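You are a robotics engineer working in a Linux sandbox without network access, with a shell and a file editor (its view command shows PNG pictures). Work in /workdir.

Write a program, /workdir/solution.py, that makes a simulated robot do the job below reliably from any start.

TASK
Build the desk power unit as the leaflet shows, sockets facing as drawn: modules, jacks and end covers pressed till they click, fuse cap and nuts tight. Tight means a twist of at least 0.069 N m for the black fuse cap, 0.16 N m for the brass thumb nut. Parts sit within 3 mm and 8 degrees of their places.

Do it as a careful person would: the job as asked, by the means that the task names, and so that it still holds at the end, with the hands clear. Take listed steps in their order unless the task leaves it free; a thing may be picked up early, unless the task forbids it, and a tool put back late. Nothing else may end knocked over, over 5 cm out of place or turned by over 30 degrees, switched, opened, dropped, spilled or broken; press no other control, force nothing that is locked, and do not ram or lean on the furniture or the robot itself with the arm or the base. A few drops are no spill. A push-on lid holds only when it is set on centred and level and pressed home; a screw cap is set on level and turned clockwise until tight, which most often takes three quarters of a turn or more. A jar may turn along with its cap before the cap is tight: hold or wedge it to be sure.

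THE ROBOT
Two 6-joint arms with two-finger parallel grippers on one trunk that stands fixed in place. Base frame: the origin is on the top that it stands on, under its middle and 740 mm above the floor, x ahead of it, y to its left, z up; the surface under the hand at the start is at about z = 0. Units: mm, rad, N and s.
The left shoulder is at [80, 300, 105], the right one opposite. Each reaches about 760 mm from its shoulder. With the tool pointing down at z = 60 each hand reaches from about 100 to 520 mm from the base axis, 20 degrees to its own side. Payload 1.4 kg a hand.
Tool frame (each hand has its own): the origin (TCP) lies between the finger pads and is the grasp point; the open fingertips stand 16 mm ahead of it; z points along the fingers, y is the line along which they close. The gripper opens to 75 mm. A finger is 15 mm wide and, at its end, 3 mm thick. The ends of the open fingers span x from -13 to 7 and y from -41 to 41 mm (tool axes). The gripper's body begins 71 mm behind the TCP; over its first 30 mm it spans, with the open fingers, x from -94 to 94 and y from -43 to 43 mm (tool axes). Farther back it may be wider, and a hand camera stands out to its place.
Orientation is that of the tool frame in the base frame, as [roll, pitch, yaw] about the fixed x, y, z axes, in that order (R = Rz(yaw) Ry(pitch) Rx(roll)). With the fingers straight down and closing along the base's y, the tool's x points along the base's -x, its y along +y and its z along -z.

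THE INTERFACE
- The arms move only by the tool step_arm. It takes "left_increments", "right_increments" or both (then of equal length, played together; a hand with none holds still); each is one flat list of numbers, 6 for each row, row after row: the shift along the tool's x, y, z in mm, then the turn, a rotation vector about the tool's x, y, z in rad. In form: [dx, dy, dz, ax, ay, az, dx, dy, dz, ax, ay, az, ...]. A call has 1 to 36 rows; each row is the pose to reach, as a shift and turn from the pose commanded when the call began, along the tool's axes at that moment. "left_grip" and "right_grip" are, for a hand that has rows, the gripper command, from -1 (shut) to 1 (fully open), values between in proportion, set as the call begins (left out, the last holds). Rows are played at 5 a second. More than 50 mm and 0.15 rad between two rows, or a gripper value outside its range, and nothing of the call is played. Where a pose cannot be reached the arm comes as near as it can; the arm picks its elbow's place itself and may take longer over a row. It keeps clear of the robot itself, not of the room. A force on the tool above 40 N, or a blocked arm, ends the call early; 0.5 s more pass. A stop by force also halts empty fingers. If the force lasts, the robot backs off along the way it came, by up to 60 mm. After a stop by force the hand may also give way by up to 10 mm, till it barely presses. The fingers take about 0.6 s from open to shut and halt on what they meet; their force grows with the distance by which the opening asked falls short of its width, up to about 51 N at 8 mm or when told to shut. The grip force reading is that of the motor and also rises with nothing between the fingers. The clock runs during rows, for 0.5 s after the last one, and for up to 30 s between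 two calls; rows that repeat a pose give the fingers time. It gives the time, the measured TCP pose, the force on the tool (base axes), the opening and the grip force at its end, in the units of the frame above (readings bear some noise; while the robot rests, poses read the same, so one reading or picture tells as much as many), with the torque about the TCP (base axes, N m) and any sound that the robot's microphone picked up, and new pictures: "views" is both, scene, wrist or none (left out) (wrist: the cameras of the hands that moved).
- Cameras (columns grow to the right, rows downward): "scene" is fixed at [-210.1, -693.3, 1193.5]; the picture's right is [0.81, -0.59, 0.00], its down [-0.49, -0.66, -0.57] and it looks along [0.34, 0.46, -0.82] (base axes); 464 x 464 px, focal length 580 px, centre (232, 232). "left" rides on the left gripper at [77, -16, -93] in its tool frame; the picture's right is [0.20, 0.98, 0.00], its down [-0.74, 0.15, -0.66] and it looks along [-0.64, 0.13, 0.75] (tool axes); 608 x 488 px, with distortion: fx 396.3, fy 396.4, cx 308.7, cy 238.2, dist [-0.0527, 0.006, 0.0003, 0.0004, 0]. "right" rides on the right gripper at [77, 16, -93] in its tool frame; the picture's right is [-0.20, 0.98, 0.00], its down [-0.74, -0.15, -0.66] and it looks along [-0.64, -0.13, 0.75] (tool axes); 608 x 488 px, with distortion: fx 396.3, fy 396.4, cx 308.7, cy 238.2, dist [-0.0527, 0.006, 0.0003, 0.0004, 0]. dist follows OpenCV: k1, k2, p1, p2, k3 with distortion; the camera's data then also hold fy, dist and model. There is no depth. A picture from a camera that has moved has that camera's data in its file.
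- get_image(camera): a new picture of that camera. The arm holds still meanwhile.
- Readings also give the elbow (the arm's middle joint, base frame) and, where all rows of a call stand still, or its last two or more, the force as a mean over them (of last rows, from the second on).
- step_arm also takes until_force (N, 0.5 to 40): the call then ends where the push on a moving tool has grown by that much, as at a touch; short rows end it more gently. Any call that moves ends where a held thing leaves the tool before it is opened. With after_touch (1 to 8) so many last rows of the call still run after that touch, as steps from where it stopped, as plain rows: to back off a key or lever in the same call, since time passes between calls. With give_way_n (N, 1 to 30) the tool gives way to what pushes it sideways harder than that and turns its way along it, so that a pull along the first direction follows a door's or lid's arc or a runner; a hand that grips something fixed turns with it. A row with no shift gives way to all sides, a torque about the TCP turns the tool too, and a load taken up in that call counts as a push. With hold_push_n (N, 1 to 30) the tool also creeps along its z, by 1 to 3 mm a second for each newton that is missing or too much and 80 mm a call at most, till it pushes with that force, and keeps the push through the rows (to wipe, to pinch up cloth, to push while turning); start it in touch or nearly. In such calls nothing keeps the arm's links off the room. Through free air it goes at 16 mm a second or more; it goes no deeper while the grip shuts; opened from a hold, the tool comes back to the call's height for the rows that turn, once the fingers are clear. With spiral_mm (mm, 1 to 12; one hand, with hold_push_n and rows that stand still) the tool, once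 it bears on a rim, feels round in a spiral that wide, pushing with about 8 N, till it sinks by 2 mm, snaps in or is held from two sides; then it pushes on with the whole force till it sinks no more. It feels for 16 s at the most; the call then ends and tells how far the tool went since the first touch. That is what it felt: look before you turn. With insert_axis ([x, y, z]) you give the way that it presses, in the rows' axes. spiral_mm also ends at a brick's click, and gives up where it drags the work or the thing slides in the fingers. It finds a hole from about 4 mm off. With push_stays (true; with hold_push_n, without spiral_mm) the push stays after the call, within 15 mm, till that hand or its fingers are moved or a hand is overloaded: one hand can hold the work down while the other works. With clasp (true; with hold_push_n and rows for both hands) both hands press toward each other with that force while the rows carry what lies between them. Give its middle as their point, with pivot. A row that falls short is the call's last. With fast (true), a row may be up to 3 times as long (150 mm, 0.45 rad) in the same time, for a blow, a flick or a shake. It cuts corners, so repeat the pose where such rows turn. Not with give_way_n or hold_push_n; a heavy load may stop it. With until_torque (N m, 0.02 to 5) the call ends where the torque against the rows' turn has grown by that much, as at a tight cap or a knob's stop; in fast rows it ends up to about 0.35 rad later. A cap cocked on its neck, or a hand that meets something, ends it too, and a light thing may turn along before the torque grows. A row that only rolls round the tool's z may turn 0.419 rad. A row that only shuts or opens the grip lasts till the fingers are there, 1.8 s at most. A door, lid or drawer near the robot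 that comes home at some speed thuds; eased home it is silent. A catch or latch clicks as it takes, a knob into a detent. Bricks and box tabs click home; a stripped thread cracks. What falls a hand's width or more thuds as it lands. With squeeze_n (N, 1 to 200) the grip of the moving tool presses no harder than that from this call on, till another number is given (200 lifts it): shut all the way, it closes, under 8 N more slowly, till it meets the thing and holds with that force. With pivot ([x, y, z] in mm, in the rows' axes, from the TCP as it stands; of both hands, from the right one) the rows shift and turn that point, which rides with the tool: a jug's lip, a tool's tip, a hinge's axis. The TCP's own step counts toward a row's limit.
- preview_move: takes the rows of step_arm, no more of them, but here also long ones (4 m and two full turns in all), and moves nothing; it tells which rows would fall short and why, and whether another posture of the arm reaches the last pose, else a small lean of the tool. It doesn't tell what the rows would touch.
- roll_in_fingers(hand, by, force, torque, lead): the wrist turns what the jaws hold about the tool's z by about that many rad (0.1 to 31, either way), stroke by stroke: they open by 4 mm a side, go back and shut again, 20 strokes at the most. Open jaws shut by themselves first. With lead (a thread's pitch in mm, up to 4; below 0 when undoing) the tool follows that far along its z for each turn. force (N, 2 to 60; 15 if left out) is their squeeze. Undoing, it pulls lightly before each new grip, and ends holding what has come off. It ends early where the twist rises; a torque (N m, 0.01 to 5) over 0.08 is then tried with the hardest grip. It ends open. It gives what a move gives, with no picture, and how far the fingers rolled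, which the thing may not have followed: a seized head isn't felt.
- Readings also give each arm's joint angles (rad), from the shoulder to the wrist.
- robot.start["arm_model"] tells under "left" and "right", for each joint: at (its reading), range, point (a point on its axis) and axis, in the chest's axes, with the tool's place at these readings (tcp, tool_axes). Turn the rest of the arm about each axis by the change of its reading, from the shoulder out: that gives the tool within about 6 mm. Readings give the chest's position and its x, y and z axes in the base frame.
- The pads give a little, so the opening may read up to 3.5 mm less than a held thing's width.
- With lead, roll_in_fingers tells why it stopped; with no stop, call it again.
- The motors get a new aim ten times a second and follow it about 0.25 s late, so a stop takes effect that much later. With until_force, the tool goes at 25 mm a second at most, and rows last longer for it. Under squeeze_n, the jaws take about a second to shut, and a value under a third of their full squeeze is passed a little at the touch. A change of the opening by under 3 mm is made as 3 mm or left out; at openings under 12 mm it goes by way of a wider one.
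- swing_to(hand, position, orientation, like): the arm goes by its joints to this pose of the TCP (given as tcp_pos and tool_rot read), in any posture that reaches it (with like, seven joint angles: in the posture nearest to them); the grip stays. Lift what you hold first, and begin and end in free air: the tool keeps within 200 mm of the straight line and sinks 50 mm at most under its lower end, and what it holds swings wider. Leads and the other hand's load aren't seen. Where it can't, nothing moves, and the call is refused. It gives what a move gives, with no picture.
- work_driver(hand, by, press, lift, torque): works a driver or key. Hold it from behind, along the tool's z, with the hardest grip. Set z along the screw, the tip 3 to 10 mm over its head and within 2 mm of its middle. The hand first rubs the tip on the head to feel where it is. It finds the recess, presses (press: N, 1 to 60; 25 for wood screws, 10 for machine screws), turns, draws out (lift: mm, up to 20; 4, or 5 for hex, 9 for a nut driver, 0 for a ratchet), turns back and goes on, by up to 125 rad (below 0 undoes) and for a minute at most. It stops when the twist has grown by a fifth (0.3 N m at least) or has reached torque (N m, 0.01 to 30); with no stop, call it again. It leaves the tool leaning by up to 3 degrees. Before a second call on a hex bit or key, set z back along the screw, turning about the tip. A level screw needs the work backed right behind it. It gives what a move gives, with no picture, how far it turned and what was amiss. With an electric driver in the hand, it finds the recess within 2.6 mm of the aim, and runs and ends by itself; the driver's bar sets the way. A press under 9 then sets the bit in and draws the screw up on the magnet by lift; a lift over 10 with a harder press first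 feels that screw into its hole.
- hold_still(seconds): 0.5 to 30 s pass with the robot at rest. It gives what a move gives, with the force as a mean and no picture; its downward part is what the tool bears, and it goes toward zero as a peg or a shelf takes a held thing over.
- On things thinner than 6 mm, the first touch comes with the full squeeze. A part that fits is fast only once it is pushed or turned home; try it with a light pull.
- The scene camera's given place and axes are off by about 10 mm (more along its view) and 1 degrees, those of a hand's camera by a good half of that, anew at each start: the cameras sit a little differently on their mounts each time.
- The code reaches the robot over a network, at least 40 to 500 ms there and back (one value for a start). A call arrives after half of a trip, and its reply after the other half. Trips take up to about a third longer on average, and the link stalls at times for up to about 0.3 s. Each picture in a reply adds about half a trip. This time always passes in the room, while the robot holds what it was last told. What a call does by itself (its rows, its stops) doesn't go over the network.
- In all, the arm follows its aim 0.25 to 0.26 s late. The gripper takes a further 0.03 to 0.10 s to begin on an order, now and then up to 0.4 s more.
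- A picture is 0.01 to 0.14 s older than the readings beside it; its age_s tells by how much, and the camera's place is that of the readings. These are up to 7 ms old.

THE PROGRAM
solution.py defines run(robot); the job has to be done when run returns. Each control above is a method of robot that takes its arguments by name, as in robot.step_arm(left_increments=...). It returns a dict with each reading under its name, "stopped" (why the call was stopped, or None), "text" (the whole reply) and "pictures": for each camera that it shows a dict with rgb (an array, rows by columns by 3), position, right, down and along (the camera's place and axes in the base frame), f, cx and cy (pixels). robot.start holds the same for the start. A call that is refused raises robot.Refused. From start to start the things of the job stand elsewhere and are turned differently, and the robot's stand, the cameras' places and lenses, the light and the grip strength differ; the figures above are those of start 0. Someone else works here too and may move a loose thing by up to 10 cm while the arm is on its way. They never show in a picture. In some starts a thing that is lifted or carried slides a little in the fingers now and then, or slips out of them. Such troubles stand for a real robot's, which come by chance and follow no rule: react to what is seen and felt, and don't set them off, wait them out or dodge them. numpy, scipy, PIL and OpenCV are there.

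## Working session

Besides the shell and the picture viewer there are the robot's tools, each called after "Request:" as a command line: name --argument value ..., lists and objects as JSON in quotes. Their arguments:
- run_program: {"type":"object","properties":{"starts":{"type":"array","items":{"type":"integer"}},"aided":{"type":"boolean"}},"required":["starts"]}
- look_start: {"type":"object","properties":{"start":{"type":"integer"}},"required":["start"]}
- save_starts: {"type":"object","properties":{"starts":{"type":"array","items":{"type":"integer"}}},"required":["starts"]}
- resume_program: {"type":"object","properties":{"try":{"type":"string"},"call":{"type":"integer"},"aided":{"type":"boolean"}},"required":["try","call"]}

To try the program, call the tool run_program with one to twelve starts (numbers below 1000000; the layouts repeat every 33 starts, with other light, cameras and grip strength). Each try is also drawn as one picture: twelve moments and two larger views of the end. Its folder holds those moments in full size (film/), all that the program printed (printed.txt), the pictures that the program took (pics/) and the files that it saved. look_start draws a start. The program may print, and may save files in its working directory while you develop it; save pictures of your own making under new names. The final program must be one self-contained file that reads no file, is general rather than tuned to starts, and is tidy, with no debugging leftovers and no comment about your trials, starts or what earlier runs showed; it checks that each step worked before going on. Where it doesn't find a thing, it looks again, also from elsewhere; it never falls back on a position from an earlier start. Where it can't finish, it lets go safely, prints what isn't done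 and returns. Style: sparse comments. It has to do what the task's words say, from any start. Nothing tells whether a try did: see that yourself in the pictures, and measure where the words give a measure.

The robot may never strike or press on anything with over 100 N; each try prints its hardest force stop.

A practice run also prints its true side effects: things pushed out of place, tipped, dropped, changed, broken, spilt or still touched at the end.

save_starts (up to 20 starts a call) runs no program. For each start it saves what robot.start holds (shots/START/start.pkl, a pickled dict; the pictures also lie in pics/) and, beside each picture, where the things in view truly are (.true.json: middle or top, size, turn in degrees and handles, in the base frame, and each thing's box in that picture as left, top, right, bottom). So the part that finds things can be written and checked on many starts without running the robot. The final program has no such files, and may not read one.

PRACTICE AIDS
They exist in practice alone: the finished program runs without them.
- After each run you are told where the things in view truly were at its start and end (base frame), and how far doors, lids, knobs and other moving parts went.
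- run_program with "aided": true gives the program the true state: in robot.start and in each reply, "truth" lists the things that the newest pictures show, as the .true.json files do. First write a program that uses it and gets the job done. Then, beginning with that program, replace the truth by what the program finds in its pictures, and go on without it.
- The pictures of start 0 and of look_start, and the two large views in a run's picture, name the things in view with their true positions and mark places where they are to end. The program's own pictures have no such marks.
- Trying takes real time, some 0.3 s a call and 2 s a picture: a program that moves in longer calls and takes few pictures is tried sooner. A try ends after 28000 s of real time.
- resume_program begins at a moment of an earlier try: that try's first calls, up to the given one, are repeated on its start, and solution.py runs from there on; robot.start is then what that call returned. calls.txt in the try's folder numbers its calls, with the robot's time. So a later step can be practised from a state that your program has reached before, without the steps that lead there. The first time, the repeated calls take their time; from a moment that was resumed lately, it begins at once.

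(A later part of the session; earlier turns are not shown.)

```bash
cd /workdir && wc -l src/*.py && cat mk && cat src/40_arm.py
```

```text
   145 src/10_geom.py
    82 src/20_shapes.py
    92 src/25_parts.py
   249 src/30_vision.py
   123 src/35_colour.py
   177 src/40_arm.py
    61 src/50_calib.py
   125 src/55_find.py
   132 src/60_world.py
   161 src/65_moves.py
   157 src/70_route.py
   156 src/75_hands.py
    80 src/80_job.py
   146 src/dev.py
    45 src/x1.py
    14 src/x2.py
    10 src/x3.py
    15 src/x4.py
    74 src/x5.py
    68 src/x6.py
    84 src/xbase.py
    28 src/xbase2.py
  2224 total
#!/bin/bash
cd /workdir; if [ -z "$1" ]; then cat src/[0-9]*.py > solution.py; else cat src/[0-9]*.py src/dev.py src/$1.py > solution.py; fi; python -m py_compile solution.py; rm -rf __pycache__
# ---------------------------------------------------------------- arms

JOINT_AXES = (2, 1, 1, 1, 0, 2)
MASSES = ((1, (0, 0, 132), 1.2), (2, (0, 0, 126), 1.), (3, (0, 0, 0), .45), (4, (0, 0, 0), .45), (5, (0, 0, -76), .7))
OFFSET_SPREAD = np.array([0.6, 0.8, 0.8, 3, 2.5, 3.5]) * DEG
SAG_SPREAD = np.array([0.08, 0.15, 0.5, 0.8]) * DEG
SLACK = np.array([0.7, 0.7, 0.7, 0.004, 0.004, 0.004])
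OPEN, TIP, SPARE = 75., 15., 6.


def hand_spheres():
    """Spheres that cover the hand: centre, radius and the side to which they move as the fingers open."""
    rows = []
    for s, z in itertools.product(BOTH, (TIP, 10, 4, -4, -13, -24, -36, -49, -62)):
        back, thick = -4.3 - 0.87 * (16 - z), np.interp(z, (-46, -13, 16), (21, 6.5, 3))
        rows += [(x, s * y, z, 0.03 * (TIP - z), s)
                 for x in np.linspace(back, 7, int((22 - back) / 11)) for y in (0, thick + SPARE)]
    rows += [(x, y, -84, 17, 0) for x in range(-80, 1, 20) for y in range(-48, 49, 24)]
    rows += [(85, y, -103, 21, 0) for y in (-20, 0, 20)] + [(x, 0, -122, 22, 0) for x in (25, 55)]
    return np.array(rows + [(-44, 0, z, 44, 0) for z in (-125, -165)])


SPHERES = hand_spheres()


def joint_twists(frames):
    return np.array([adjoint(inv(frames[6]) @ F)[:, 3 + a] for F, a in zip(frames, JOINT_AXES)]).T


def camera_pose(picture):
    axes = np.array([picture['right'], picture['down'], picture['along']], float).T
    return pose(Rotation.from_matrix(axes).as_matrix(), picture['position'])


def paced(poses, stride=42.):
    """Rows along a closely sampled way, easing in and out."""
    poses = np.asarray(poses)
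    turns = Rotation.from_matrix(poses[:, :3, :3])
    cost = np.maximum(norm(np.diff(poses[:, :3, 3], axis=0)) / stride, (turns[:-1].inv() * turns[1:]).magnitude() / 0.14)
    clock = np.r_[0, np.cumsum(cost + 1e-9)]
    n = int(clock[-1] + 2.3)
    speed = np.minimum(np.minimum(0.5 * np.arange(1, n + 1), 0.35 * np.arange(n, 0, -1)), 1)
    speed = np.r_[speed[:n // 2], [1] * int(speed.sum() < clock[-1]), speed[n // 2:]]
    where = np.interp(np.cumsum(speed) / speed.sum() * clock[-1], clock, np.arange(len(poses)))
    index = np.minimum(where.astype(int), len(poses) - 2)
    return [between(poses[i], poses[i + 1], w - i) for i, w in zip(index, where)]


class Rig:
    """The robot's controls and its newest reply."""

    def __init__(self, robot):
        self.robot, self.reply = robot, robot.start
        self.arms = [Arm(self, side) for side in BASES]

    def call(self, control, **arguments):
        self.reply = getattr(self.robot, control)(**arguments)
        return self.reply

    def step(self, rows, gap=None, **options):
        """Plays each arm's rows, which are poses as the motors read them."""
        for arm, poses in rows.items():
            options[arm.side + '_increments'] = np.concatenate([to_twist(inv(arm.command) @ M) for M in poses]).tolist()
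            if gap is not None:
                options[arm.side + '_grip'] = float(np.clip(2 * gap / OPEN - 1, -1, 1))
        reply = self.call('step_arm', **options)
        for arm, poses in rows.items():
            arm.command = arm.read if re.search('now the measured|out of reach', reply['text']) else poses[-1]
        return reply


class Arm:
    """One arm, and what is known of how its hand differs from the readings."""

    def __init__(self, rig, side):
        self.rig, self.side = rig, side
        self.command = self.read
        self.mount = inv(self.read) @ camera_pose(rig.reply['pictures'][side])
        self.errors, self.slack = Unknown(21), np.zeros(6)
        self.rest = pose(DOWN, BASES[side] + (200, 0, 15))
        self.held = self.hold = self.tone = self.blind = None
        ahead = links(side, inverse(side, pose(DOWN, BASES[side] + (340, 0, 25)))[0])
        self.base_play = np.c_[-DOWN @ joint_twists(ahead)[:3] * OFFSET_SPREAD, 2.5 * np.eye(3)]

    def reading(self, name):
        return np.array(self.rig.reply[f'{self.side}_{name}'], float)

    @property
    def read(self):
        return pose(Rotation.from_euler('xyz', self.reading('tool_rot')).as_matrix(), self.reading('tcp_pos'))

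    @property
    def joints(self):
        return inverse(self.side, self.read)[0]

    @property
    def gap(self):
        return float(self.reading('finger_gap'))

    @property
    def tool(self):
        return self.truly(self.read)

    def play(self, read):
        """How the hand moves with each error: joint offsets, the foot's shift and lean, sag, and the tool's seat."""
        frames = links(self.side, inverse(self.side, read)[0])
        J, foot = joint_twists(frames), adjoint(inv(read) @ shift(*BASES[self.side]))
        load = [sum(0.00981 * mass * np.cross(UP, apply(frames[k], at) - frames[j][:3, 3]) @ frames[j][:3, JOINT_AXES[j]]
                    for k, at, mass in MASSES if k >= j) for j in range(1, 5)]
        play = np.c_[J * OFFSET_SPREAD, np.zeros((6, 3)), foot[:, 3:5] * 0.4 * DEG, J[:, 1:5] * load * SAG_SPREAD,
                     np.diag([1.5, 1.5, 2, 0.009, 0.009, 0.009])]
        play[:, :9] += foot[:, :3] @ self.base_play
        return play

    def tools(self, q):
        """Quickly, for many joint readings: about where the tool truly is."""
        true = forward(self.side, q + self.errors.value[:6] * OFFSET_SPREAD)
        return shift(*self.base_play @ self.errors.value[:9]) @ true

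    def solve(self, tools):
        """Quickly, for many true poses: the joint readings and their room to the limits."""
        q, margin = inverse(self.side, shift(*-self.base_play @ self.errors.value[:9]) @ tools)
        q = q - self.errors.value[:6] * OFFSET_SPREAD
        return q, np.minimum(margin + 0.02, np.minimum(q - LIMITS[0], LIMITS[1] - q).min(-1))

    def truly(self, read):
        rest = self.play(read)[:, 9:] @ self.errors.value[9:] + self.slack
        return self.tools(inverse(self.side, read)[0]) @ from_twist(rest)

    def aim(self, tool):
        """The reading at which the tool truly has this pose."""
        read = forward(self.side, self.solve(tool)[0])
        for _ in range(2):
            read = read @ inv(self.truly(read)) @ tool
        return read

    def raised(self, tool, height):
        """The pose that much higher, leaning outward as far as the arm's reach demands."""
        across = unit(np.cross(tool[:3, 3] - BASES[self.side], UP))
        leans = Rotation.from_rotvec(np.outer(np.arange(0, 50, 2) * DEG, across)).as_matrix()
        tools = np.array([pose(lean @ tool[:3, :3], tool[:3, 3] + UP * max(height, 0)) for lean in leans])
        return tools[np.argmax(np.minimum(self.solve(tools)[1], 0.02))]

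    def spheres(self, q, width):
        """Centres and radii of spheres over the hand and the links, for many joint readings."""
        tools = self.tools(q)
        hand = SPHERES[:, :3] @ tools[:, :3, :3].transpose(0, 2, 1) + tools[:, None, :3, 3]
        hand += SPHERES[:, 4:] * (tools[:, :3, 1] * np.reshape(width, (-1, 1)) / 2)[:, None]
        out = np.c_[np.cos(q[:, 0]), np.sin(q[:, 0]), np.zeros(len(q))][:, None]
        upper, fore = (out * np.sin(a)[:, None, None] + UP * np.cos(a)[:, None, None]
                       for a in (q[:, 1], q[:, 1] + q[:, 2] - BEND))
        arm = (BASES[self.side] + SHOULDER * out + UPPER_ARM * upper * np.c_[[0.5, 0.75, 1, 1, 1, 1, 1]]
               + FOREARM * fore * np.c_[[0, 0, 0, 0.25, 0.5, 0.75, 1]])
        return np.concatenate([hand, arm], 1), np.r_[SPHERES[:, 3], [48] * 7]

    def anchor(self, view, slack, learn=False):
        """Sets a view where the readings say, free to give by `slack` and, to learn, with the arm's errors."""
        carry = adjoint(inv(self.mount))
        view.place(self.truly(view.read) @ self.mount)
        if learn:
            play = carry @ self.play(view.read)
            view.place(view.pose @ inv(from_twist(play @ self.errors.value)))
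            view.free(play, self.errors)
        view.free(carry * slack)

    def view(self):
        """The newest picture of this hand's camera."""
        tool = self.tool
        view = View(self.rig.reply['pictures'][self.side], tool @ self.mount)
        view.arm, view.read = self, self.read
        things = [(FINGERS[s].shape, tool @ shift(y=s * self.gap / 2)) for s in BOTH] + [(PALM, tool)]
        things += [pair for arm in self.rig.arms for pair in zip(LINKS, links(arm.side, arm.joints))]
        things += [(HAND, arm.read) for arm in self.rig.arms if arm is not self] + [(STAND.shape, np.eye(4))]
        view.hand = [(shape, inv(view.pose) @ at) for shape, at in things]
        return view
```

```bash
cd /workdir && cat src/60_world.py src/65_moves.py
```

```text
# ---------------------------------------------------------------- the top and what is on it

ROOMY, SILL = 12., 70.
LOOK_SLACK = np.array([2, 2, 2, 0.01, 0.01, 0.01])
SPOTS = grid(np.arange(-60, 720, 20), np.arange(-760, 761, 20), [0]).reshape(-1, 3)
SPOTS = SPOTS[np.min([norm((SPOTS - base)[:, :2]) for base in BASES.values()], 0) < 650]


def at_cells(image, points):
    row, column = np.moveaxis(np.clip(cells(points) + 0.5, 0, np.array(CELLS) - 1).astype(int), -1, 0)
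    return image[row, column]


def sharpness(offsets):
    """How well a camera sees spots of the top that lie this way from it."""
    distance = norm(offsets)
    return np.clip((560 - distance) / 240, 0, 1) * np.clip((-offsets[..., 2] / distance - 0.45) / 0.3, 0, 1)


class World:
    """The free part of the top, the things lying on it and those that are built in."""

    def __init__(self):
        self.loose, self.built, self.stand = [], [], Body(STAND, np.eye(4))
        self.votes, self.seen = np.zeros(CELLS, np.float32), np.zeros(len(SPOTS))
        self.chart([])

    @property
    def bodies(self):
        return self.built + self.loose

    def lying(self, kind):
        return [b for b in self.loose if b.kind is kind]

    def short_of(self, kind):
        return kind.count - sum(b.kind is kind for b in self.bodies)

    def chart(self, views):
        """Adds views to the map. Whatever lies beyond the top's edge or hides it counts as a wall."""
        for view in views:
            labels = overhead(view, unexplained(view, self.bodies, 4), 0)
            self.votes += (labels == BARE) + 0.4 * (labels == SHADE) - 0.5 * (labels > SHADE)
        top = cv2.morphologyEx(np.uint8(self.votes > 0.3), cv2.MORPH_OPEN, disc(3))
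        for points in [apply(body.pose, body.shape.points) for body in self.bodies] + STAND.shape.solids:
            fill(top, cells(points), 1)
        parts = cv2.connectedComponents(cv2.morphologyEx(top, cv2.MORPH_CLOSE, disc(18)))[1]
        whole = np.uint8(ndimage.binary_fill_holes(parts == np.argmax(np.bincount(parts.ravel(), minlength=2)[1:]) + 1))
        self.top, self.holes = cv2.erode(whole, disc(4)), cv2.morphologyEx(whole & ~top, cv2.MORPH_OPEN, disc(3))
        fill(whole, cells(square(345, 385, 0, x=85)), 1)
        row = int((130 - CORNER[0]) / CELL)
        whole[:row] |= whole[row]
        self.inside = CELL * np.subtract(*(cv2.distanceTransform(m, cv2.DIST_L2, 5) for m in (whole, 1 - whole)))

    def on_top(self, spot):
        return spot[0] > -60 and at_cells(self.top, spot)

    def note(self, view):
        self.seen += sharpness(SPOTS - view.eye) * (view.label_at(view.project(SPOTS), cv2.erode(view.labels, disc(12))) > 0)

    def interest(self):
        """How much each spot is worth a look: little seen, next to things, unexplained or holding a doubtful thing."""
        weights = 0.2 ** self.seen * np.interp(at_cells(self.inside, SPOTS), (-120, 0), (0, 0.3))
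        doubts = at_cells(cv2.dilate(self.holes, disc(15)), SPOTS) * any(self.short_of(k) > 0 for k in LOOSE)
        for body in self.loose:
            distance = norm(SPOTS - body.centre)
            weights += 0.03 ** self.seen * (distance < 130)
            doubts[distance < 45] = body.kind in LOOSE and (body.merit < 1 / 520 or self.short_of(body.kind) < 0)
        return (weights + 5 * doubts * 0.6 ** self.seen) * (self.distance(SPOTS, [self.stand], 25) >= 25)

    def distance(self, points, bodies, limit):
        """How far each point is from the boxes round these bodies' solids."""
        distance = np.full(len(points), float(limit))
        for body in bodies:
            corners = apply(body.pose, body.shape.points)
            close = np.flatnonzero(np.abs(points[:, 1] - corners[:, 1].mean()) < body.shape.radius + limit)
            close = close[((points[close] > corners.min(0) - limit) & (points[close] < corners.max(0) + limit)).all(1)]
            local = apply(inv(body.pose), points[close])
            for solid in body.shape.solids if len(close) else ():
                beyond = np.maximum(solid.min(0) - local, local - solid.max(0))
                distance[close] = np.minimum(distance[close], norm(np.maximum(beyond, 0)) + np.minimum(beyond.max(1), 0))
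        return distance

    def room(self, arm, q, width, ignore=(), parked=False):
        """For many joint readings, the arm's distance from all else. Behind it, unseen sills may stand out from walls."""
        points, radii = arm.spheres(q, width)
        if arm.held and arm.held not in ignore:
            tools, shape = arm.tools(q) @ arm.hold, arm.held.shape
            load = grid(*[np.linspace(a, b, int((b - a) / 25) + 2) for a, b in zip(shape.low, shape.high)]).reshape(-1, 3)
            points = np.concatenate([points, load @ tools[:, :3, :3].transpose(0, 2, 1) + tools[:, None, :3, 3]], 1)
            radii = np.r_[radii, np.zeros(len(load))]
        x, y, z = np.moveaxis(points, -1, 0)
        behind = np.clip(np.min([(220 - x) / 70, (np.abs(y) - 300) / 30, (z - 170) / 50], 0), 0, 1)
        room = 0.6 * (np.minimum(at_cells(self.inside, points) - SILL * behind, x + 55 + np.maximum(z - 220, 0) * 3) - radii)
        for bodies, chosen in (([b for b in self.bodies if b not in ignore], z - radii < 70 + ROOMY),
                               ([self.stand], (x < 160) & (radii < 45))):
            distance = self.distance(points[chosen], bodies, 44 + ROOMY) - np.broadcast_to(radii, room.shape)[chosen]
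            room[chosen] = np.minimum(room[chosen], distance)
        other = next(a for a in arm.rig.arms if a is not arm)
        theirs, sizes = other.spheres((other.solve(other.rest)[0] if parked else other.joints)[None], other.gap)
        own, their = ((r > 20) | (np.arange(len(r)) % 9 == 0) for r in (radii, sizes))
        apart = cdist(points[:, own].reshape(-1, 3), theirs[0, their]) - sizes[their]
        return np.minimum(room.min(1), 0.3 * (apart.min(1).reshape(len(q), -1) - radii[own] - 40).min(1))

    def locate(self, view):
        """Corrects a view, and with it the hand's pose, by the known things in it."""
        bodies = in_sight(view, self.bodies, 330)
        view.arm.anchor(view, LOOK_SLACK)
        for body in bodies:
            if body in self.loose:
                body.loosen(ON_TOP)
        traces = fit([(view, body) for body in bodies], self.bodies, (12, 6, 3))
        view.arm.slack = view.arm.slack + LOOK_SLACK * view.terms[0][0].value
        for node in bodies + [view]:
            node.place(node.pose)
        return traces

    def revise(self, views):
        """Forgets what the last of these views shows to be gone or shows much better, and takes in what is new."""
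        view, sharper = views[-1], []
        whole = [blob for blob in blobs(view, view.labels) if blob.alone > 0.85]
        for body in in_sight(view, [b for b in self.loose if b.kind is not FUSE], 450):
            gain, area = agreement(view, body, self.bodies)
            if area > 150 and gain < 0.25 * area and view.label_at(view.project(body.centre)) != HIDDEN:
                self.loose.remove(body)
            elif body.kind is not FRAME and any(
                    blob.merit > 1.4 * body.merit and np.mean(view.cast(blob.pixels, [body])[3] == 0) > 0.15 for blob in whole):
                self.loose.remove(body)
                sharper.append(body)
        self.loose += discover([view], views, self.bodies, LOOSE, self.on_top)
        self.loose += [b for b in sharper if not any(overlap(b, other) or overlap(other, b) for other in self.loose)]


# ---------------------------------------------------------------- moving and looking

CRUISE = 85.


class Mover:
    """Takes the hands about without touching anything, and keeps the world up to date from their pictures."""

    def __init__(self, robot):
        self.rig, self.world, self.dice = Rig(robot), World(), np.random.default_rng(0)

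    def play(self, arm, rows, gap=None, views=None, **options):
        for first in range(0, len(rows), 36):
            if views and first + 36 >= len(rows):
                options['views'] = views
            reply = self.rig.step({arm: rows[first:first + 36]}, gap, **options)
            if reply['stopped']:
                raise Failed(f'the {arm.side} arm was stopped: {reply["stopped"]}')

    def wait(self, arm, rows=1, gap=None, **options):
        self.play(arm, [arm.command] * rows, gap, **options)

    def lowest(self, arm, q):
        points, radii = arm.spheres(q, arm.gap)
        low = (points[..., 2] - radii).min(1)
        if arm.held:
            loads = arm.tools(q) @ arm.hold
            low = np.minimum(low, (loads[:, 2, :3] @ arm.held.shape.points.T).min(1) + loads[:, 2, 3])
        return low

    def way(self, arm, goal):
        """Joint readings from here to the goal: up, across and down."""
        ends = np.array([arm.joints, goal])
        up, down = (arm.solve(arm.raised(tool, CRUISE - low))[0] for tool, low in zip(arm.tools(ends), self.lowest(arm, ends)))
        need = min(self.world.room(arm, np.array([up, down]), arm.gap).min() - 0.5, ROOMY)
        ways, costs = [], []
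        for spread in np.linspace(0, 1, 150):
            shares = np.sort(self.dice.uniform(-0.3, 1.3, (2, 6)).clip(0, 1), 0) if spread else np.c_[[1 / 3, 2 / 3]]
            vias = up + (down - up) * shares + spread * self.dice.normal((0, -0.2, 0, 0, 0, 0), 0.35)
            way = np.vstack([np.linspace(a, b, 10) for a, b in itertools.pairwise([up, *vias.clip(*LIMITS * 0.98), down])])
            room = min(self.world.room(arm, way, arm.gap).min(), self.lowest(arm, way).min() - 55)
            if room >= min(need, 2):
                ways.append(way)
                costs.append(np.abs(np.diff(way, axis=0)).max(1).sum() + max(need - room, 0) / 2)
            if room >= need and (not spread or len(ways) > 5):
                break
        if not ways:
            raise Failed(f'the {arm.side} arm has no free way')
        return np.r_[np.linspace(ends[0], up, 4), ways[np.argmin(costs)], np.linspace(down, goal, 4)]

    def travel(self, arm, tool, gap=None, views=None):
        arm.slack = np.zeros(6)
        goal = arm.aim(tool)
        rows = paced(forward(arm.side, self.way(arm, inverse(arm.side, goal)[0])))
        self.play(arm, rows + rows[-1:], gap, views)
        miss = apart(arm.read, goal, 100)
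        arm.command = between(arm.command, arm.read, 1 if miss > 5 else 0.25)
        if miss > 14:
            raise Failed(f'the {arm.side} hand fell short')

    def park(self, arm):
        if norm((arm.tool - arm.rest)[:3, 3]) > 30:
            self.travel(arm, arm.rest)

    def picture(self, arm):
        if arm.side not in self.rig.reply['pictures']:
            self.wait(arm, views='wrist')
        view = arm.view()
        if arm.tone is not None:
            label(view, arm.tone)
        return view

    def outlooks(self, arm, spots, weights):
        """Free poses from which the hand sees these spots well, the best first, each after its worth."""
        q = self.dice.uniform((-1.6, -0.8, 0.9, 0.5, -1.1, -1.95), (1.6, 0.9, 2.4, 1.48, 1.1, 1.95), (5000, 6))
        eyes = arm.tools(q) @ arm.mount
        good = np.flatnonzero((eyes[:, 2, 2] < -0.72) & (np.abs(eyes[:, 2, 3] - 300) < 90))
        good = good[self.lowest(arm, q[good]) > CRUISE]
        good = good[self.world.room(arm, q[good], 0) > 10][:300]
        worth = []
        for eye in eyes[good]:
            arm.blind.place(eye)
            worth.append(weights @ (sharpness(spots - eye[:3, 3]) * arm.blind.label_at(arm.blind.project(spots))))
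        worth = worth / (1 + 0.08 * np.abs(q[good] - arm.joints).max(1))
        return [(worth[i], arm, arm.tools(q[good[i]])) for i in np.argsort(-worth)[:4]]

    def scout(self, weights, arms, least=0.):
        """Takes the picture that shows most of the weighted spots, if it is worth that much."""
        wanted = weights > 0.02 * weights.max()
        choices = [choice for arm in arms for choice in self.outlooks(arm, SPOTS[wanted], weights[wanted])]
        for worth, arm, tool in sorted(choices, key=lambda choice: -choice[0]):
            if worth < least:
                return None
            try:
                self.travel(arm, tool, 0, 'wrist')
                return self.picture(arm)
            except Failed as trouble:
                print('looking from elsewhere:', trouble)
        raise Failed('no place to look from')

    def get_bearings(self):
        """Looks round from above the near part of the top, and learns the cameras' seats and the arms' errors."""
        rig, world, views = self.rig, self.world, []
        shots = {arm: [(rig.reply['pictures'][arm.side], arm.gap)] for arm in rig.arms}
        for gap in OPEN / 2, 0:
            rig.step({arm: [arm.read] * 4 for arm in rig.arms}, gap, views='wrist')
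            for arm in rig.arms:
                shots[arm].append((rig.reply['pictures'][arm.side], arm.gap))
        for arm in rig.arms:
            arm.blind = View(shots[arm][0][0], arm.mount)
            fingers = [(shape, np.eye(4)) for shape in (FINGERS[-1].shape, FINGERS[1].shape, PALM)]
            arm.blind.labels = np.pad(~arm.blind.cover(fingers, 14)[14:-14, 14:-14], 14)
            self.park(arm)
        for arm in rig.arms:
            own, before = [], world.seen.copy()
            for _ in range(6):
                weights = 0.35 ** (world.seen - 0.7 * before) * np.interp(at_cells(world.inside, SPOTS), (-250, 0), (0.1, 1))
                own.append(self.scout(weights * (SPOTS[:, 0] > 60), [arm]))
                own[-1].labels = np.uint8(arm.blind.labels)
                world.note(own[-1])
                shots[arm] = (shots[arm] + [(rig.reply['pictures'][arm.side], arm.gap)])[:5]
            self.park(arm)
            seat_camera(arm, shots[arm], own)
            arm.tone = top_tone(own)
            for view in own:
                label(view, arm.tone)
                arm.anchor(view, SLACK, learn=True)
            views += own
        match_blobs(views)
        for view in views:
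            view.place(view.pose)
        world.built = [b for b in [find_long(HOUSING, views, [])] if b]
        frame = [b for b in [find_long(FRAME, views, world.built)] if b]
        for most, reaches in (1, (12, 6, 3)), (3, (6, 3)):
            world.chart(views)
            world.loose = frame + discover(views, views, world.built + frame, LOOSE, world.on_top, most)
            calibrate(views, world.bodies, reaches)
            world.votes[:] = 0
        world.chart(views)
        world.seen[:] = 0
        for view in views:
            world.note(view)
        return views

    def survey(self):
        world, views = self.world, self.get_bearings()
        for _ in range(16):
            view = self.scout(world.interest(), self.rig.arms, 0 if any(world.short_of(k) for k in LOOSE) else 25)
            if not view:
                break
            views.append(view)
            world.locate(views[-1])
            world.chart(views[-1:])
            world.revise(views)
            world.note(views[-1])
        calibrate(views, world.bodies, (6, 3))
        world.votes[:] = 0
        world.chart(views)
        return views
```

```bash
cd /workdir && cat src/70_route.py src/75_hands.py src/80_job.py
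```

```text
# ---------------------------------------------------------------- choosing grasps

NEVER = 99.
SOLE = SPHERES[np.unique(np.argmax(Rotation.random(600, 0).apply(UP) @ SPHERES[:, :3].T + SPHERES[:, 3], 1))]


class Grasps:
    """All ways to hold a kind of part: tool poses in its frame with the fingertips just far enough over it."""

    def __init__(self, kind):
        shape, rows = kind.shape, []
        wide = shape.points[np.abs(shape.points[:, 1]) > shape.high[1] - 0.01, 2]
        low, high = np.r_[shape.low[:2], max(wide.min(), kind.grip)], np.r_[shape.high[:2], wide.max()]
        for axis, sign, angle in itertools.product(kind.axes, BOTH, np.arange(0, 360, 7.5) * DEG):
            y = sign * np.eye(3)[axis]
            z = rot(y * angle) @ (np.eye(3)[0] if axis == 2 else -UP)
            centre = np.where(y, shape.centre, (low + high) / 2)
            entry = np.min((high - low) / 2 / (np.abs(z) + 1e-6))
            bite = np.clip(0.75 * entry, min(8.5, entry + 2), 13)
            at = pose(np.c_[np.cross(y, z), y, z], centre + (bite - entry - TIP) * z)
            rows += [(spin @ at, (shape.high - shape.low)[axis], max(min(2 * entry - 1, 22) - bite, 0) * (not kind.round))
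                     for spin in (spins(12)[:6] if kind.round else [np.eye(4)])]
        self.poses, self.widths, self.deeper = (np.array(column) for column in zip(*rows))


def headroom(tools, widths):
    """How far the hand is above the top."""
    heights = tools[:, 2, :3] @ SOLE[:, :3].T + np.outer(tools[:, 2, 1] * widths / 2, SOLE[:, 4]) - SOLE[:, 3]
    return heights.min(1) + tools[:, 2, 3]


def strain(arm, tools, widths, world=None, ignore=()):
    """How unwelcome each tool pose is, counted in set-downs; without a world only reach and the top count."""
    costs, widths = np.full(len(tools), NEVER, np.float32), np.broadcast_to(widths, len(tools))
    q, margin = arm.solve(tools)
    good = np.flatnonzero((margin > 0.02) & (np.abs(tools[:, 2, 1]) < 0.17))
    margin = np.minimum(margin[good], arm.solve(shift(z=12) @ tools[good])[1] + 0.02)
    above = headroom(tools[good], widths[good])
    costs[good] = np.where((margin > 0.02) & (above > 0.8), np.interp(margin, (0.02, 0.08, 0.2), (1.5, 0.25, 0))
                           + np.interp(above, (0.8, 2, 4), (1.5, 0.15, 0)) + 0.3 * (1 - tools[good, 2, 2] ** 2), NEVER)
    good = np.flatnonzero(costs < NEVER)
    if world and len(good):
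        room = world.room(arm, q[good], widths[good], ignore, parked=True)
        costs[good] += np.interp(room, (0, 0.5, 2.5, 5, ROOMY), (NEVER, 4, 0.6, 0.2, 0))
    return costs


class Route:
    """The cheapest chains of grasps and set-downs that bring a part to one of its goals."""

    def __init__(self, world, arms, body, goals, lean):
        self.world, self.arms, self.body, self.goals, self.lean = world, arms, body, goals, lean
        self.grasps, kind = Grasps(body.kind), body.kind
        self.final = np.array([np.min([self.closing(arm, goal @ self.grasps.poses, self.grasps.widths) for goal in goals], 0)
                               for arm in arms])
        places, fees = [], []
        for (spot, room), rest in itertools.product(self.spots(), kind.rests):
            upright = abs(rest[2, 2]) > 0.9
            for yaw in spins(12)[:max(12 // len(kind.twins), 1) if upright else 12]:
                places.append(shift(*spot) @ yaw @ rest)
                fees.append(1 + 6 / room + (rest[2, 2] < 0.9) * (2 if kind.round else 0.2 + 0.3 * (abs(rest[2, 0]) < 0.9)))
        self.places, self.fees, self.checked = np.array(places), np.float32(fees), np.zeros(len(places), bool)
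        self.costs = np.array([self.at(place) for place in places])

    def spots(self):
        """Free spots of the top, well spread over the arms' reach, each with the room round the part."""
        world, found = self.world, []
        others = [b for b in world.bodies if b is not self.body] + [world.stand]
        room = np.minimum(world.distance(SPOTS + 3 * UP, others, 300), at_cells(world.inside, SPOTS)) - self.body.shape.radius
        reach = np.array([norm((SPOTS - base)[:, :2]) for base in BASES.values()])
        for count, off in [(8, reach.max(0) - 380)] + [(6, np.abs(r - 310) - 70) for r in reach]:
            worth = np.where((room > 10) & (at_cells(world.top, SPOTS) > 0) & (SPOTS[:, 0] > 110),
                             np.minimum(room, 70) - 0.5 * np.maximum(off, 0), -1e3)
            for _ in range(count):
                best = np.argmax(worth)
                found += [(SPOTS[best], room[best])] * int(worth[best] > -1e3)
                worth[norm(SPOTS - SPOTS[best]) < 65] = -1e3
        return found or [(np.zeros(3), 1e-3)]

    def closing(self, arm, tools, widths):
        lean = np.arccos(np.clip(-tools[:, 2, 2], -1, 1))
        costs = strain(arm, np.where((lean < 2.2 * self.lean)[:, None, None], tools, np.eye(4)), widths, self.world, [self.body])
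        return costs + (lean / self.lean) ** 2

    def at(self, place, world=None):
        """The strain of each arm with each grasp when the part lies there."""
        tools, widths = place @ self.grasps.poses, self.grasps.widths
        costs = np.full((len(self.arms), len(tools)), NEVER, np.float32)
        level = (np.abs(tools[:, 2, 1]) < 0.17) & (tools[:, 2, 2] < -0.4)
        costs[:, level] = [strain(arm, tools[level], widths[level], world, [self.body]) for arm in self.arms]
        return costs

    def solve(self, choose):
        """Calls `choose` with the cost to go from each place and from each grasp, till its whole chain is checked."""
        while True:
            held = self.final
            for _ in range(4):
                onward = (self.costs + held).min((1, 2)) + self.fees + 0.25 * ~self.checked
                held = np.minimum(self.final, (self.costs + onward[:, None, None]).min(0))
            cost, choice, place, grasp = choose(onward, held)
            chain = []
            while len(chain) < 5:
                if place is not None:
                    chain.append(place)
                    grasp = np.unravel_index(np.argmin(self.costs[place] + held), held.shape)
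                if self.final[grasp] <= held[grasp]:
                    break
                place = np.argmin(self.costs[(..., *grasp)] + onward)
            if cost >= NEVER:
                raise Failed(f'no hand can bring the {self.body.kind.name} to its place')
            if self.checked[chain].all():
                return cost, choice, chain
            for place in chain:
                if not self.checked[place]:
                    self.costs[place], self.checked[place] = self.at(self.places[place], self.world), True

    def first_grasp(self, shunned):
        """The arm, the grasp and the width with which to take the part from where it lies."""
        def choose(_, held):
            grasp = np.unravel_index(np.argmin(here + held), held.shape)
            return (here + held)[grasp], grasp, None, grasp

        here, tools = self.at(self.body.pose, self.world), self.body.pose @ self.grasps.poses
        for arm, tool in shunned:
            here[self.arms.index(arm)] += 1.5 * np.exp(-(((tools - tool) * (3, 3, 3, 0.03)) ** 2).sum((1, 2)))
        self.cost, (a, g), self.chain = self.solve(choose)
        arm, width = self.arms[a], self.grasps.widths[g]
        grasps = np.array([self.grasps.poses[g] @ shift(z=z) for z in np.arange(0, self.grasps.deeper[g] + 0.1)])
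        costs = sum(strain(arm, place @ grasps, width, self.world, [self.body])
                    for place in [self.body.pose, *self.places[self.chain[:1]]])
        if not self.chain:
            costs += np.min([self.closing(arm, goal @ grasps, width) for goal in self.goals], 0)
        return arm, grasps[np.argmin(costs - 0.06 * np.arange(len(grasps)))], width

    def next_place(self, arm, width):
        """Where to put the part as this arm now holds it, and whether that is its goal."""
        def choose(onward, _):
            for place in np.argsort(there + onward)[:200]:
                if place == np.argmin(there + onward):
                    there[place] = strain(arm, tools[[place]], width, self.world, [self.body])[0]
            place = np.argmin(there + onward)
            return (there + onward)[place], place, place, None

        direct = self.closing(arm, self.goals @ inv(arm.hold), width)
        if direct.min() > 1.2:
            tools = self.places @ inv(arm.hold)
            there = strain(arm, tools, width)
            try:
                cost, place, _ = self.solve(choose)
                if cost < direct.min() - 0.3:
                    return self.places[place], False
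            except Failed:
                if direct.min() >= NEVER:
                    raise
        return self.goals[np.argmin(direct)], True


# ---------------------------------------------------------------- taking and putting down

IN_FINGERS, SLIPPED = np.array([0.8, 0.5, 0.8, 0.012, 0.012, 0.012]), np.array([4, 1, 4, 1, 8, 1])


class Handler(Mover):
    """Finds parts, takes them and puts them down till a hand holds them as they are needed."""

    def __init__(self, robot):
        super().__init__(robot)
        self.width = self.speed = 0.

    def glide(self, arm, *tools, stride=14., **options):
        """Goes straight through these true poses."""
        way = [arm.aim(between(a, b, share)) for a, b in itertools.pairwise((arm.tool, *tools)) for share in (0.5, 1)]
        rows = paced([arm.command] + way, stride)
        self.play(arm, rows + rows[-1:], **options)

    def settle(self, arm, tool, within=0.6):
        for _ in range(3):
            if apart(arm.tool, tool, arm.held.shape.radius if arm.held else 30) > within:
                arm.command = between(arm.command, arm.read, 0.4)
                self.glide(arm, tool)
        if apart(arm.tool, tool) > 3.5:
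            raise Failed(f'the {arm.side} hand does not get to its place')

    def rise(self, arm, height, **options):
        self.glide(arm, arm.raised(arm.tool, min(height, 12)), arm.raised(arm.tool, height), **options)

    def make_way(self, arm):
        for other in self.rig.arms:
            if other is not arm:
                self.park(other)

    def look(self, arm):
        view = self.picture(arm)
        if arm.held:
            self.see_load(arm, view)
        self.world.locate(view)
        return view

    def see_load(self, arm, view):
        """Finds how the held part sits in the fingers, and hides it from the rest of the fitting."""
        body, tool, tries = arm.held, arm.tool, []
        if not -4.5 < arm.gap - self.width < 3.5:
            raise Failed(f'the {body.kind.name} is not in the fingers as it should be')
        for x, z in (0, 0), (0, 0), (0, 5), (0, -5), (5, 0), (-5, 0):
            body.place(tool @ shift(x, 0, z) @ arm.hold)
            body.loosen(IN_FINGERS * (SLIPPED if tries else 1), tool[:3, :3])
            traces = fit([(view, body)], self.world.bodies, (18, 9, 4) if tries else (8, 3))
            tries.append((sum(t.support() for t in traces), inv(tool) @ body.pose))
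            if tries[-1][0] > 0.8:
                break
        support, arm.hold = max(tries, key=lambda pair: pair[0])
        body.place(tool @ arm.hold)
        body.score = support
        if support < 0.4:
            raise Failed(f'the {body.kind.name} has shifted in the fingers')
        view.hand.append((body.shape, inv(view.pose) @ body.pose))
        view.labels[view.cover([(body.shape, body.pose)], 5)] = HIDDEN

    def inspect(self, body, view):
        """Takes a close look at a lying part. Returns whether it is what and where it was believed to be."""
        world, before, centre = self.world, body.pose, body.centre
        scene = [b for b in near(world.bodies, centre, 150) if b is not body]
        guesses = [body]
        if body.kind in LOOSE:
            guesses += [Body(body.kind, shift(*centre) @ spin @ shift(*-centre) @ before) for spin in spins(4)[1:]]
            guesses += [guess for blob in blobs(view, unexplained(view, scene))
                        if blob.alone > 0.7 and norm(blob.spot - centre) < 30 for guess in likely(blob, LOOSE)]
        rivals = compare(guesses, [view], scene, (12, 6, 3))
        best = max(rivals, key=lambda pair: pair[0] + 0.04 * (pair[1] is body))[1] if rivals else None
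        world.loose.remove(body)
        if best:
            best.merit, best.score = 1., rivals[0][0]
            world.loose.append(best)
        return best is body and apart(before, body.pose) < 8

    def find(self, kind):
        world, views = self.world, []
        for attempt in range(20):
            if kind is FUSE and not attempt and not world.lying(FUSE):
                world.loose.append(Body(FUSE, self.find(BLOCK).pose @ shift(z=5.2)))
            if world.lying(kind):
                return sorted(world.lying(kind), key=lambda b: -b.score)[0]
            if attempt % 10 == 0:
                world.seen[:] = 0
            views.append(self.scout(world.interest(), self.rig.arms))
            world.locate(views[-1])
            world.revise(views)
            world.note(views[-1])
        raise Failed(f'the {kind.name} is nowhere to be seen')

    def take(self, arm, body, grasp, width):
        self.make_way(arm)
        self.travel(arm, arm.raised(body.pose @ grasp, 42), width + 2 * SPARE, 'wrist')
        view = self.look(arm)
        if not self.inspect(body, view):
            self.world.revise([view])
            return False
        tool = body.pose @ grasp
        self.glide(arm, arm.raised(tool, 12), tool, stride=10)
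        self.settle(arm, tool, 1.2)
        self.wait(arm, 5, 0, squeeze_n=15 if body.kind is FUSE else 30)
        self.world.loose.remove(body)
        hold = inv(arm.tool) @ body.pose
        arm.held, arm.hold, self.width = body, shift(y=-apply(hold, grasp[:3, 3])[1]) @ hold, width
        self.rise(arm, 45, views='wrist')
        self.see_load(arm, self.picture(arm))
        return True

    def let_go(self, arm):
        body, arm.held = arm.held, None
        body.place(arm.tool @ arm.hold)
        self.play(arm, [arm.read] * 2, self.width + 2 * SPARE)
        return body

    def put(self, arm, place):
        self.travel(arm, arm.raised(place @ inv(arm.hold), 25), views='wrist')
        self.look(arm)
        tool = place @ inv(arm.hold)
        self.glide(arm, arm.raised(tool, 12), shift(z=0.3) @ tool, stride=7)
        self.settle(arm, tool, 1.2)
        body = self.let_go(arm)
        body.place(shift(*(body.centre - apply(place, body.shape.centre))[:2]) @ place)
        self.world.loose.append(body)
        self.rise(arm, 45)

    def fetch(self, kind, goals, lean):
        """Returns the arm that holds the part ready for one of the goals, and that goal."""
        shunned, body = [], None
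        for _ in range(14):
            body = body if body in self.world.loose else self.find(kind)
            route = Route(self.world, self.rig.arms, body, goals, lean)
            arm, grasp, width = route.first_grasp(shunned)
            tool = body.pose @ grasp
            try:
                if self.take(arm, body, grasp, width):
                    place, ready = route.next_place(arm, width)
                    if ready:
                        return arm, place
                    self.put(arm, place)
            except Failed as trouble:
                print('trying again:', trouble)
                shunned.append((arm, tool))
                self.recover(arm)
        raise Failed(f'the {kind.name} could not be taken as it is needed')

    def recover(self, arm):
        if arm.held:
            if arm.gap > 3:
                self.glide(arm, shift(z=2 - self.lowest(arm, arm.joints[None])[0]) @ arm.tool)
            self.let_go(arm)
        self.rise(arm, 45)


# ---------------------------------------------------------------- the job

class Step:
    """One part's place in the housing's frame, how far above it the part enters, and how it is made fast."""

    def __init__(self, kind, x, z, entry, finish=None, lean=20.):
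        self.kind, self.seat, self.entry, self.finish, self.lean = kind, shift(x, 0, z), entry, finish, lean * DEG


BAYS = (WALLS[:-1] + WALLS[1:]) / 2
STEPS = ([Step(kind, x, FLOOR, RIM - FLOOR, 'press') for kind, x in zip(MODULES, BAYS)]
         + [Step(kind, BAYS[7] + x, FLOOR + TOP - 19, 19, 'press') for kind, x in zip(JACKS, PORTS.values())]
         + [Step(FUSE, BAYS[1], 52 - 20, 20), Step(CAP, BAYS[1], FLOOR + TOP, 6.2, 'screw', 8),
            Step(FRAME, 0, RIM, STUD_TOP - RIM, lean=25)]
         + [Step(NUT, s * STUD_X, RIM + 16.7, 8.8, 'screw', 8) for s in BOTH]
         + [Step(COVER, s * TONGUE_X, PLATE, TONGUE_TOP - PLATE, 'press') for s in BOTH])


class Builder(Handler):
    def seat(self, step):
        return self.world.built[0].pose @ step.seat

    def set_in(self, step):
        kind, half = step.kind, step.entry / 2
        arm, goal = self.fetch(kind, shift(z=half) @ self.seat(step) @ kind.twins[::1 + kind.round], step.lean)
        goal = shift(z=-half) @ goal

        def tool(height):
            return shift(z=height) @ goal @ inv(arm.hold)

        self.travel(arm, arm.raised(tool(step.entry), 14), views='wrist')
        self.look(arm)
        for _ in range(3):
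            self.glide(arm, tool(step.entry + 3), stride=6, views='wrist')
            self.look(arm)
            if apart(arm.tool, tool(step.entry + 3), kind.shape.radius) < 1.5:
                break
        heights = np.arange(5 * (step.finish == 'press'), half + 1)
        room = self.world.room(arm, arm.solve(np.array([tool(h) for h in heights]))[0], self.width, [arm.held])
        self.glide(arm, tool(step.entry + 1), tool(step.entry - 5), stride=2, views='wrist')
        self.look(arm)
        self.glide(arm, tool(heights[np.argmax(np.minimum(room, 1.5))]), stride=3, views='wrist')
        self.look(arm)
        self.world.built.append(self.let_go(arm))
        self.rise(arm, 30, views='wrist')
        return arm, self.world.built[-1]

    def height(self, arm, body, step):
        """How far a built-in part stands above its seat, by sight."""
        view = self.picture(arm)
        self.world.built.remove(body)
        view.hand.append((body.shape, inv(view.pose) @ body.pose))
        self.world.locate(view)
        view.hand.pop()
        self.world.built.append(body)
        tries, seat = [], pose(body.pose[:3, :3], self.seat(step)[:3, 3])
        for z in np.arange(-8, step.entry + 3, 3):
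            body.place(shift(z=z) @ seat)
            body.loosen((0.3, 0.3, 3, 0.02, 0.02, 0.02))
            traces = fit([(view, body)], self.world.bodies, (6, 3))
            tries.append((sum(t.support() for t in traces), body.pose))
        body.score, at = max(tries, key=lambda pair: pair[0])
        body.place(at)
        return at[2, 3] - seat[2, 3]

    def press(self, arm, body, step):
        top = min(body.shape.high[2], TOP)
        gap = 10 if body.kind in JACKS else 33
        tools = np.array([shift(z=body.pose[2, 3] - self.seat(step)[2, 3] + top) @ self.seat(step) @ spin @ pose(DOWN) @ turn(y=lean) @ shift(z=-TIP - 3)
                          for spin in spins(2) for lean in np.arange(-20, 21, 5) * DEG])
        tool = tools[np.argmin(strain(arm, tools, gap) + 10 * (1 + tools[:, 2, 2]))]
        self.travel(arm, shift(z=10) @ tool, gap) if apart(arm.tool, tool, 60) > 50 else self.wait(arm, 2, gap)
        self.glide(arm, shift(z=6) @ tool, tool)
        self.wait(arm, 20, hold_push_n=30)
        arm.command = arm.command @ shift(z=(inv(arm.command) @ arm.read)[2, 3] + 10)
        self.glide(arm, arm.raised(tool, 20), views='wrist')
        arm.command = arm.command @ shift(z=(inv(arm.command) @ arm.read)[2, 3])
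        return self.height(arm, body, step)
```

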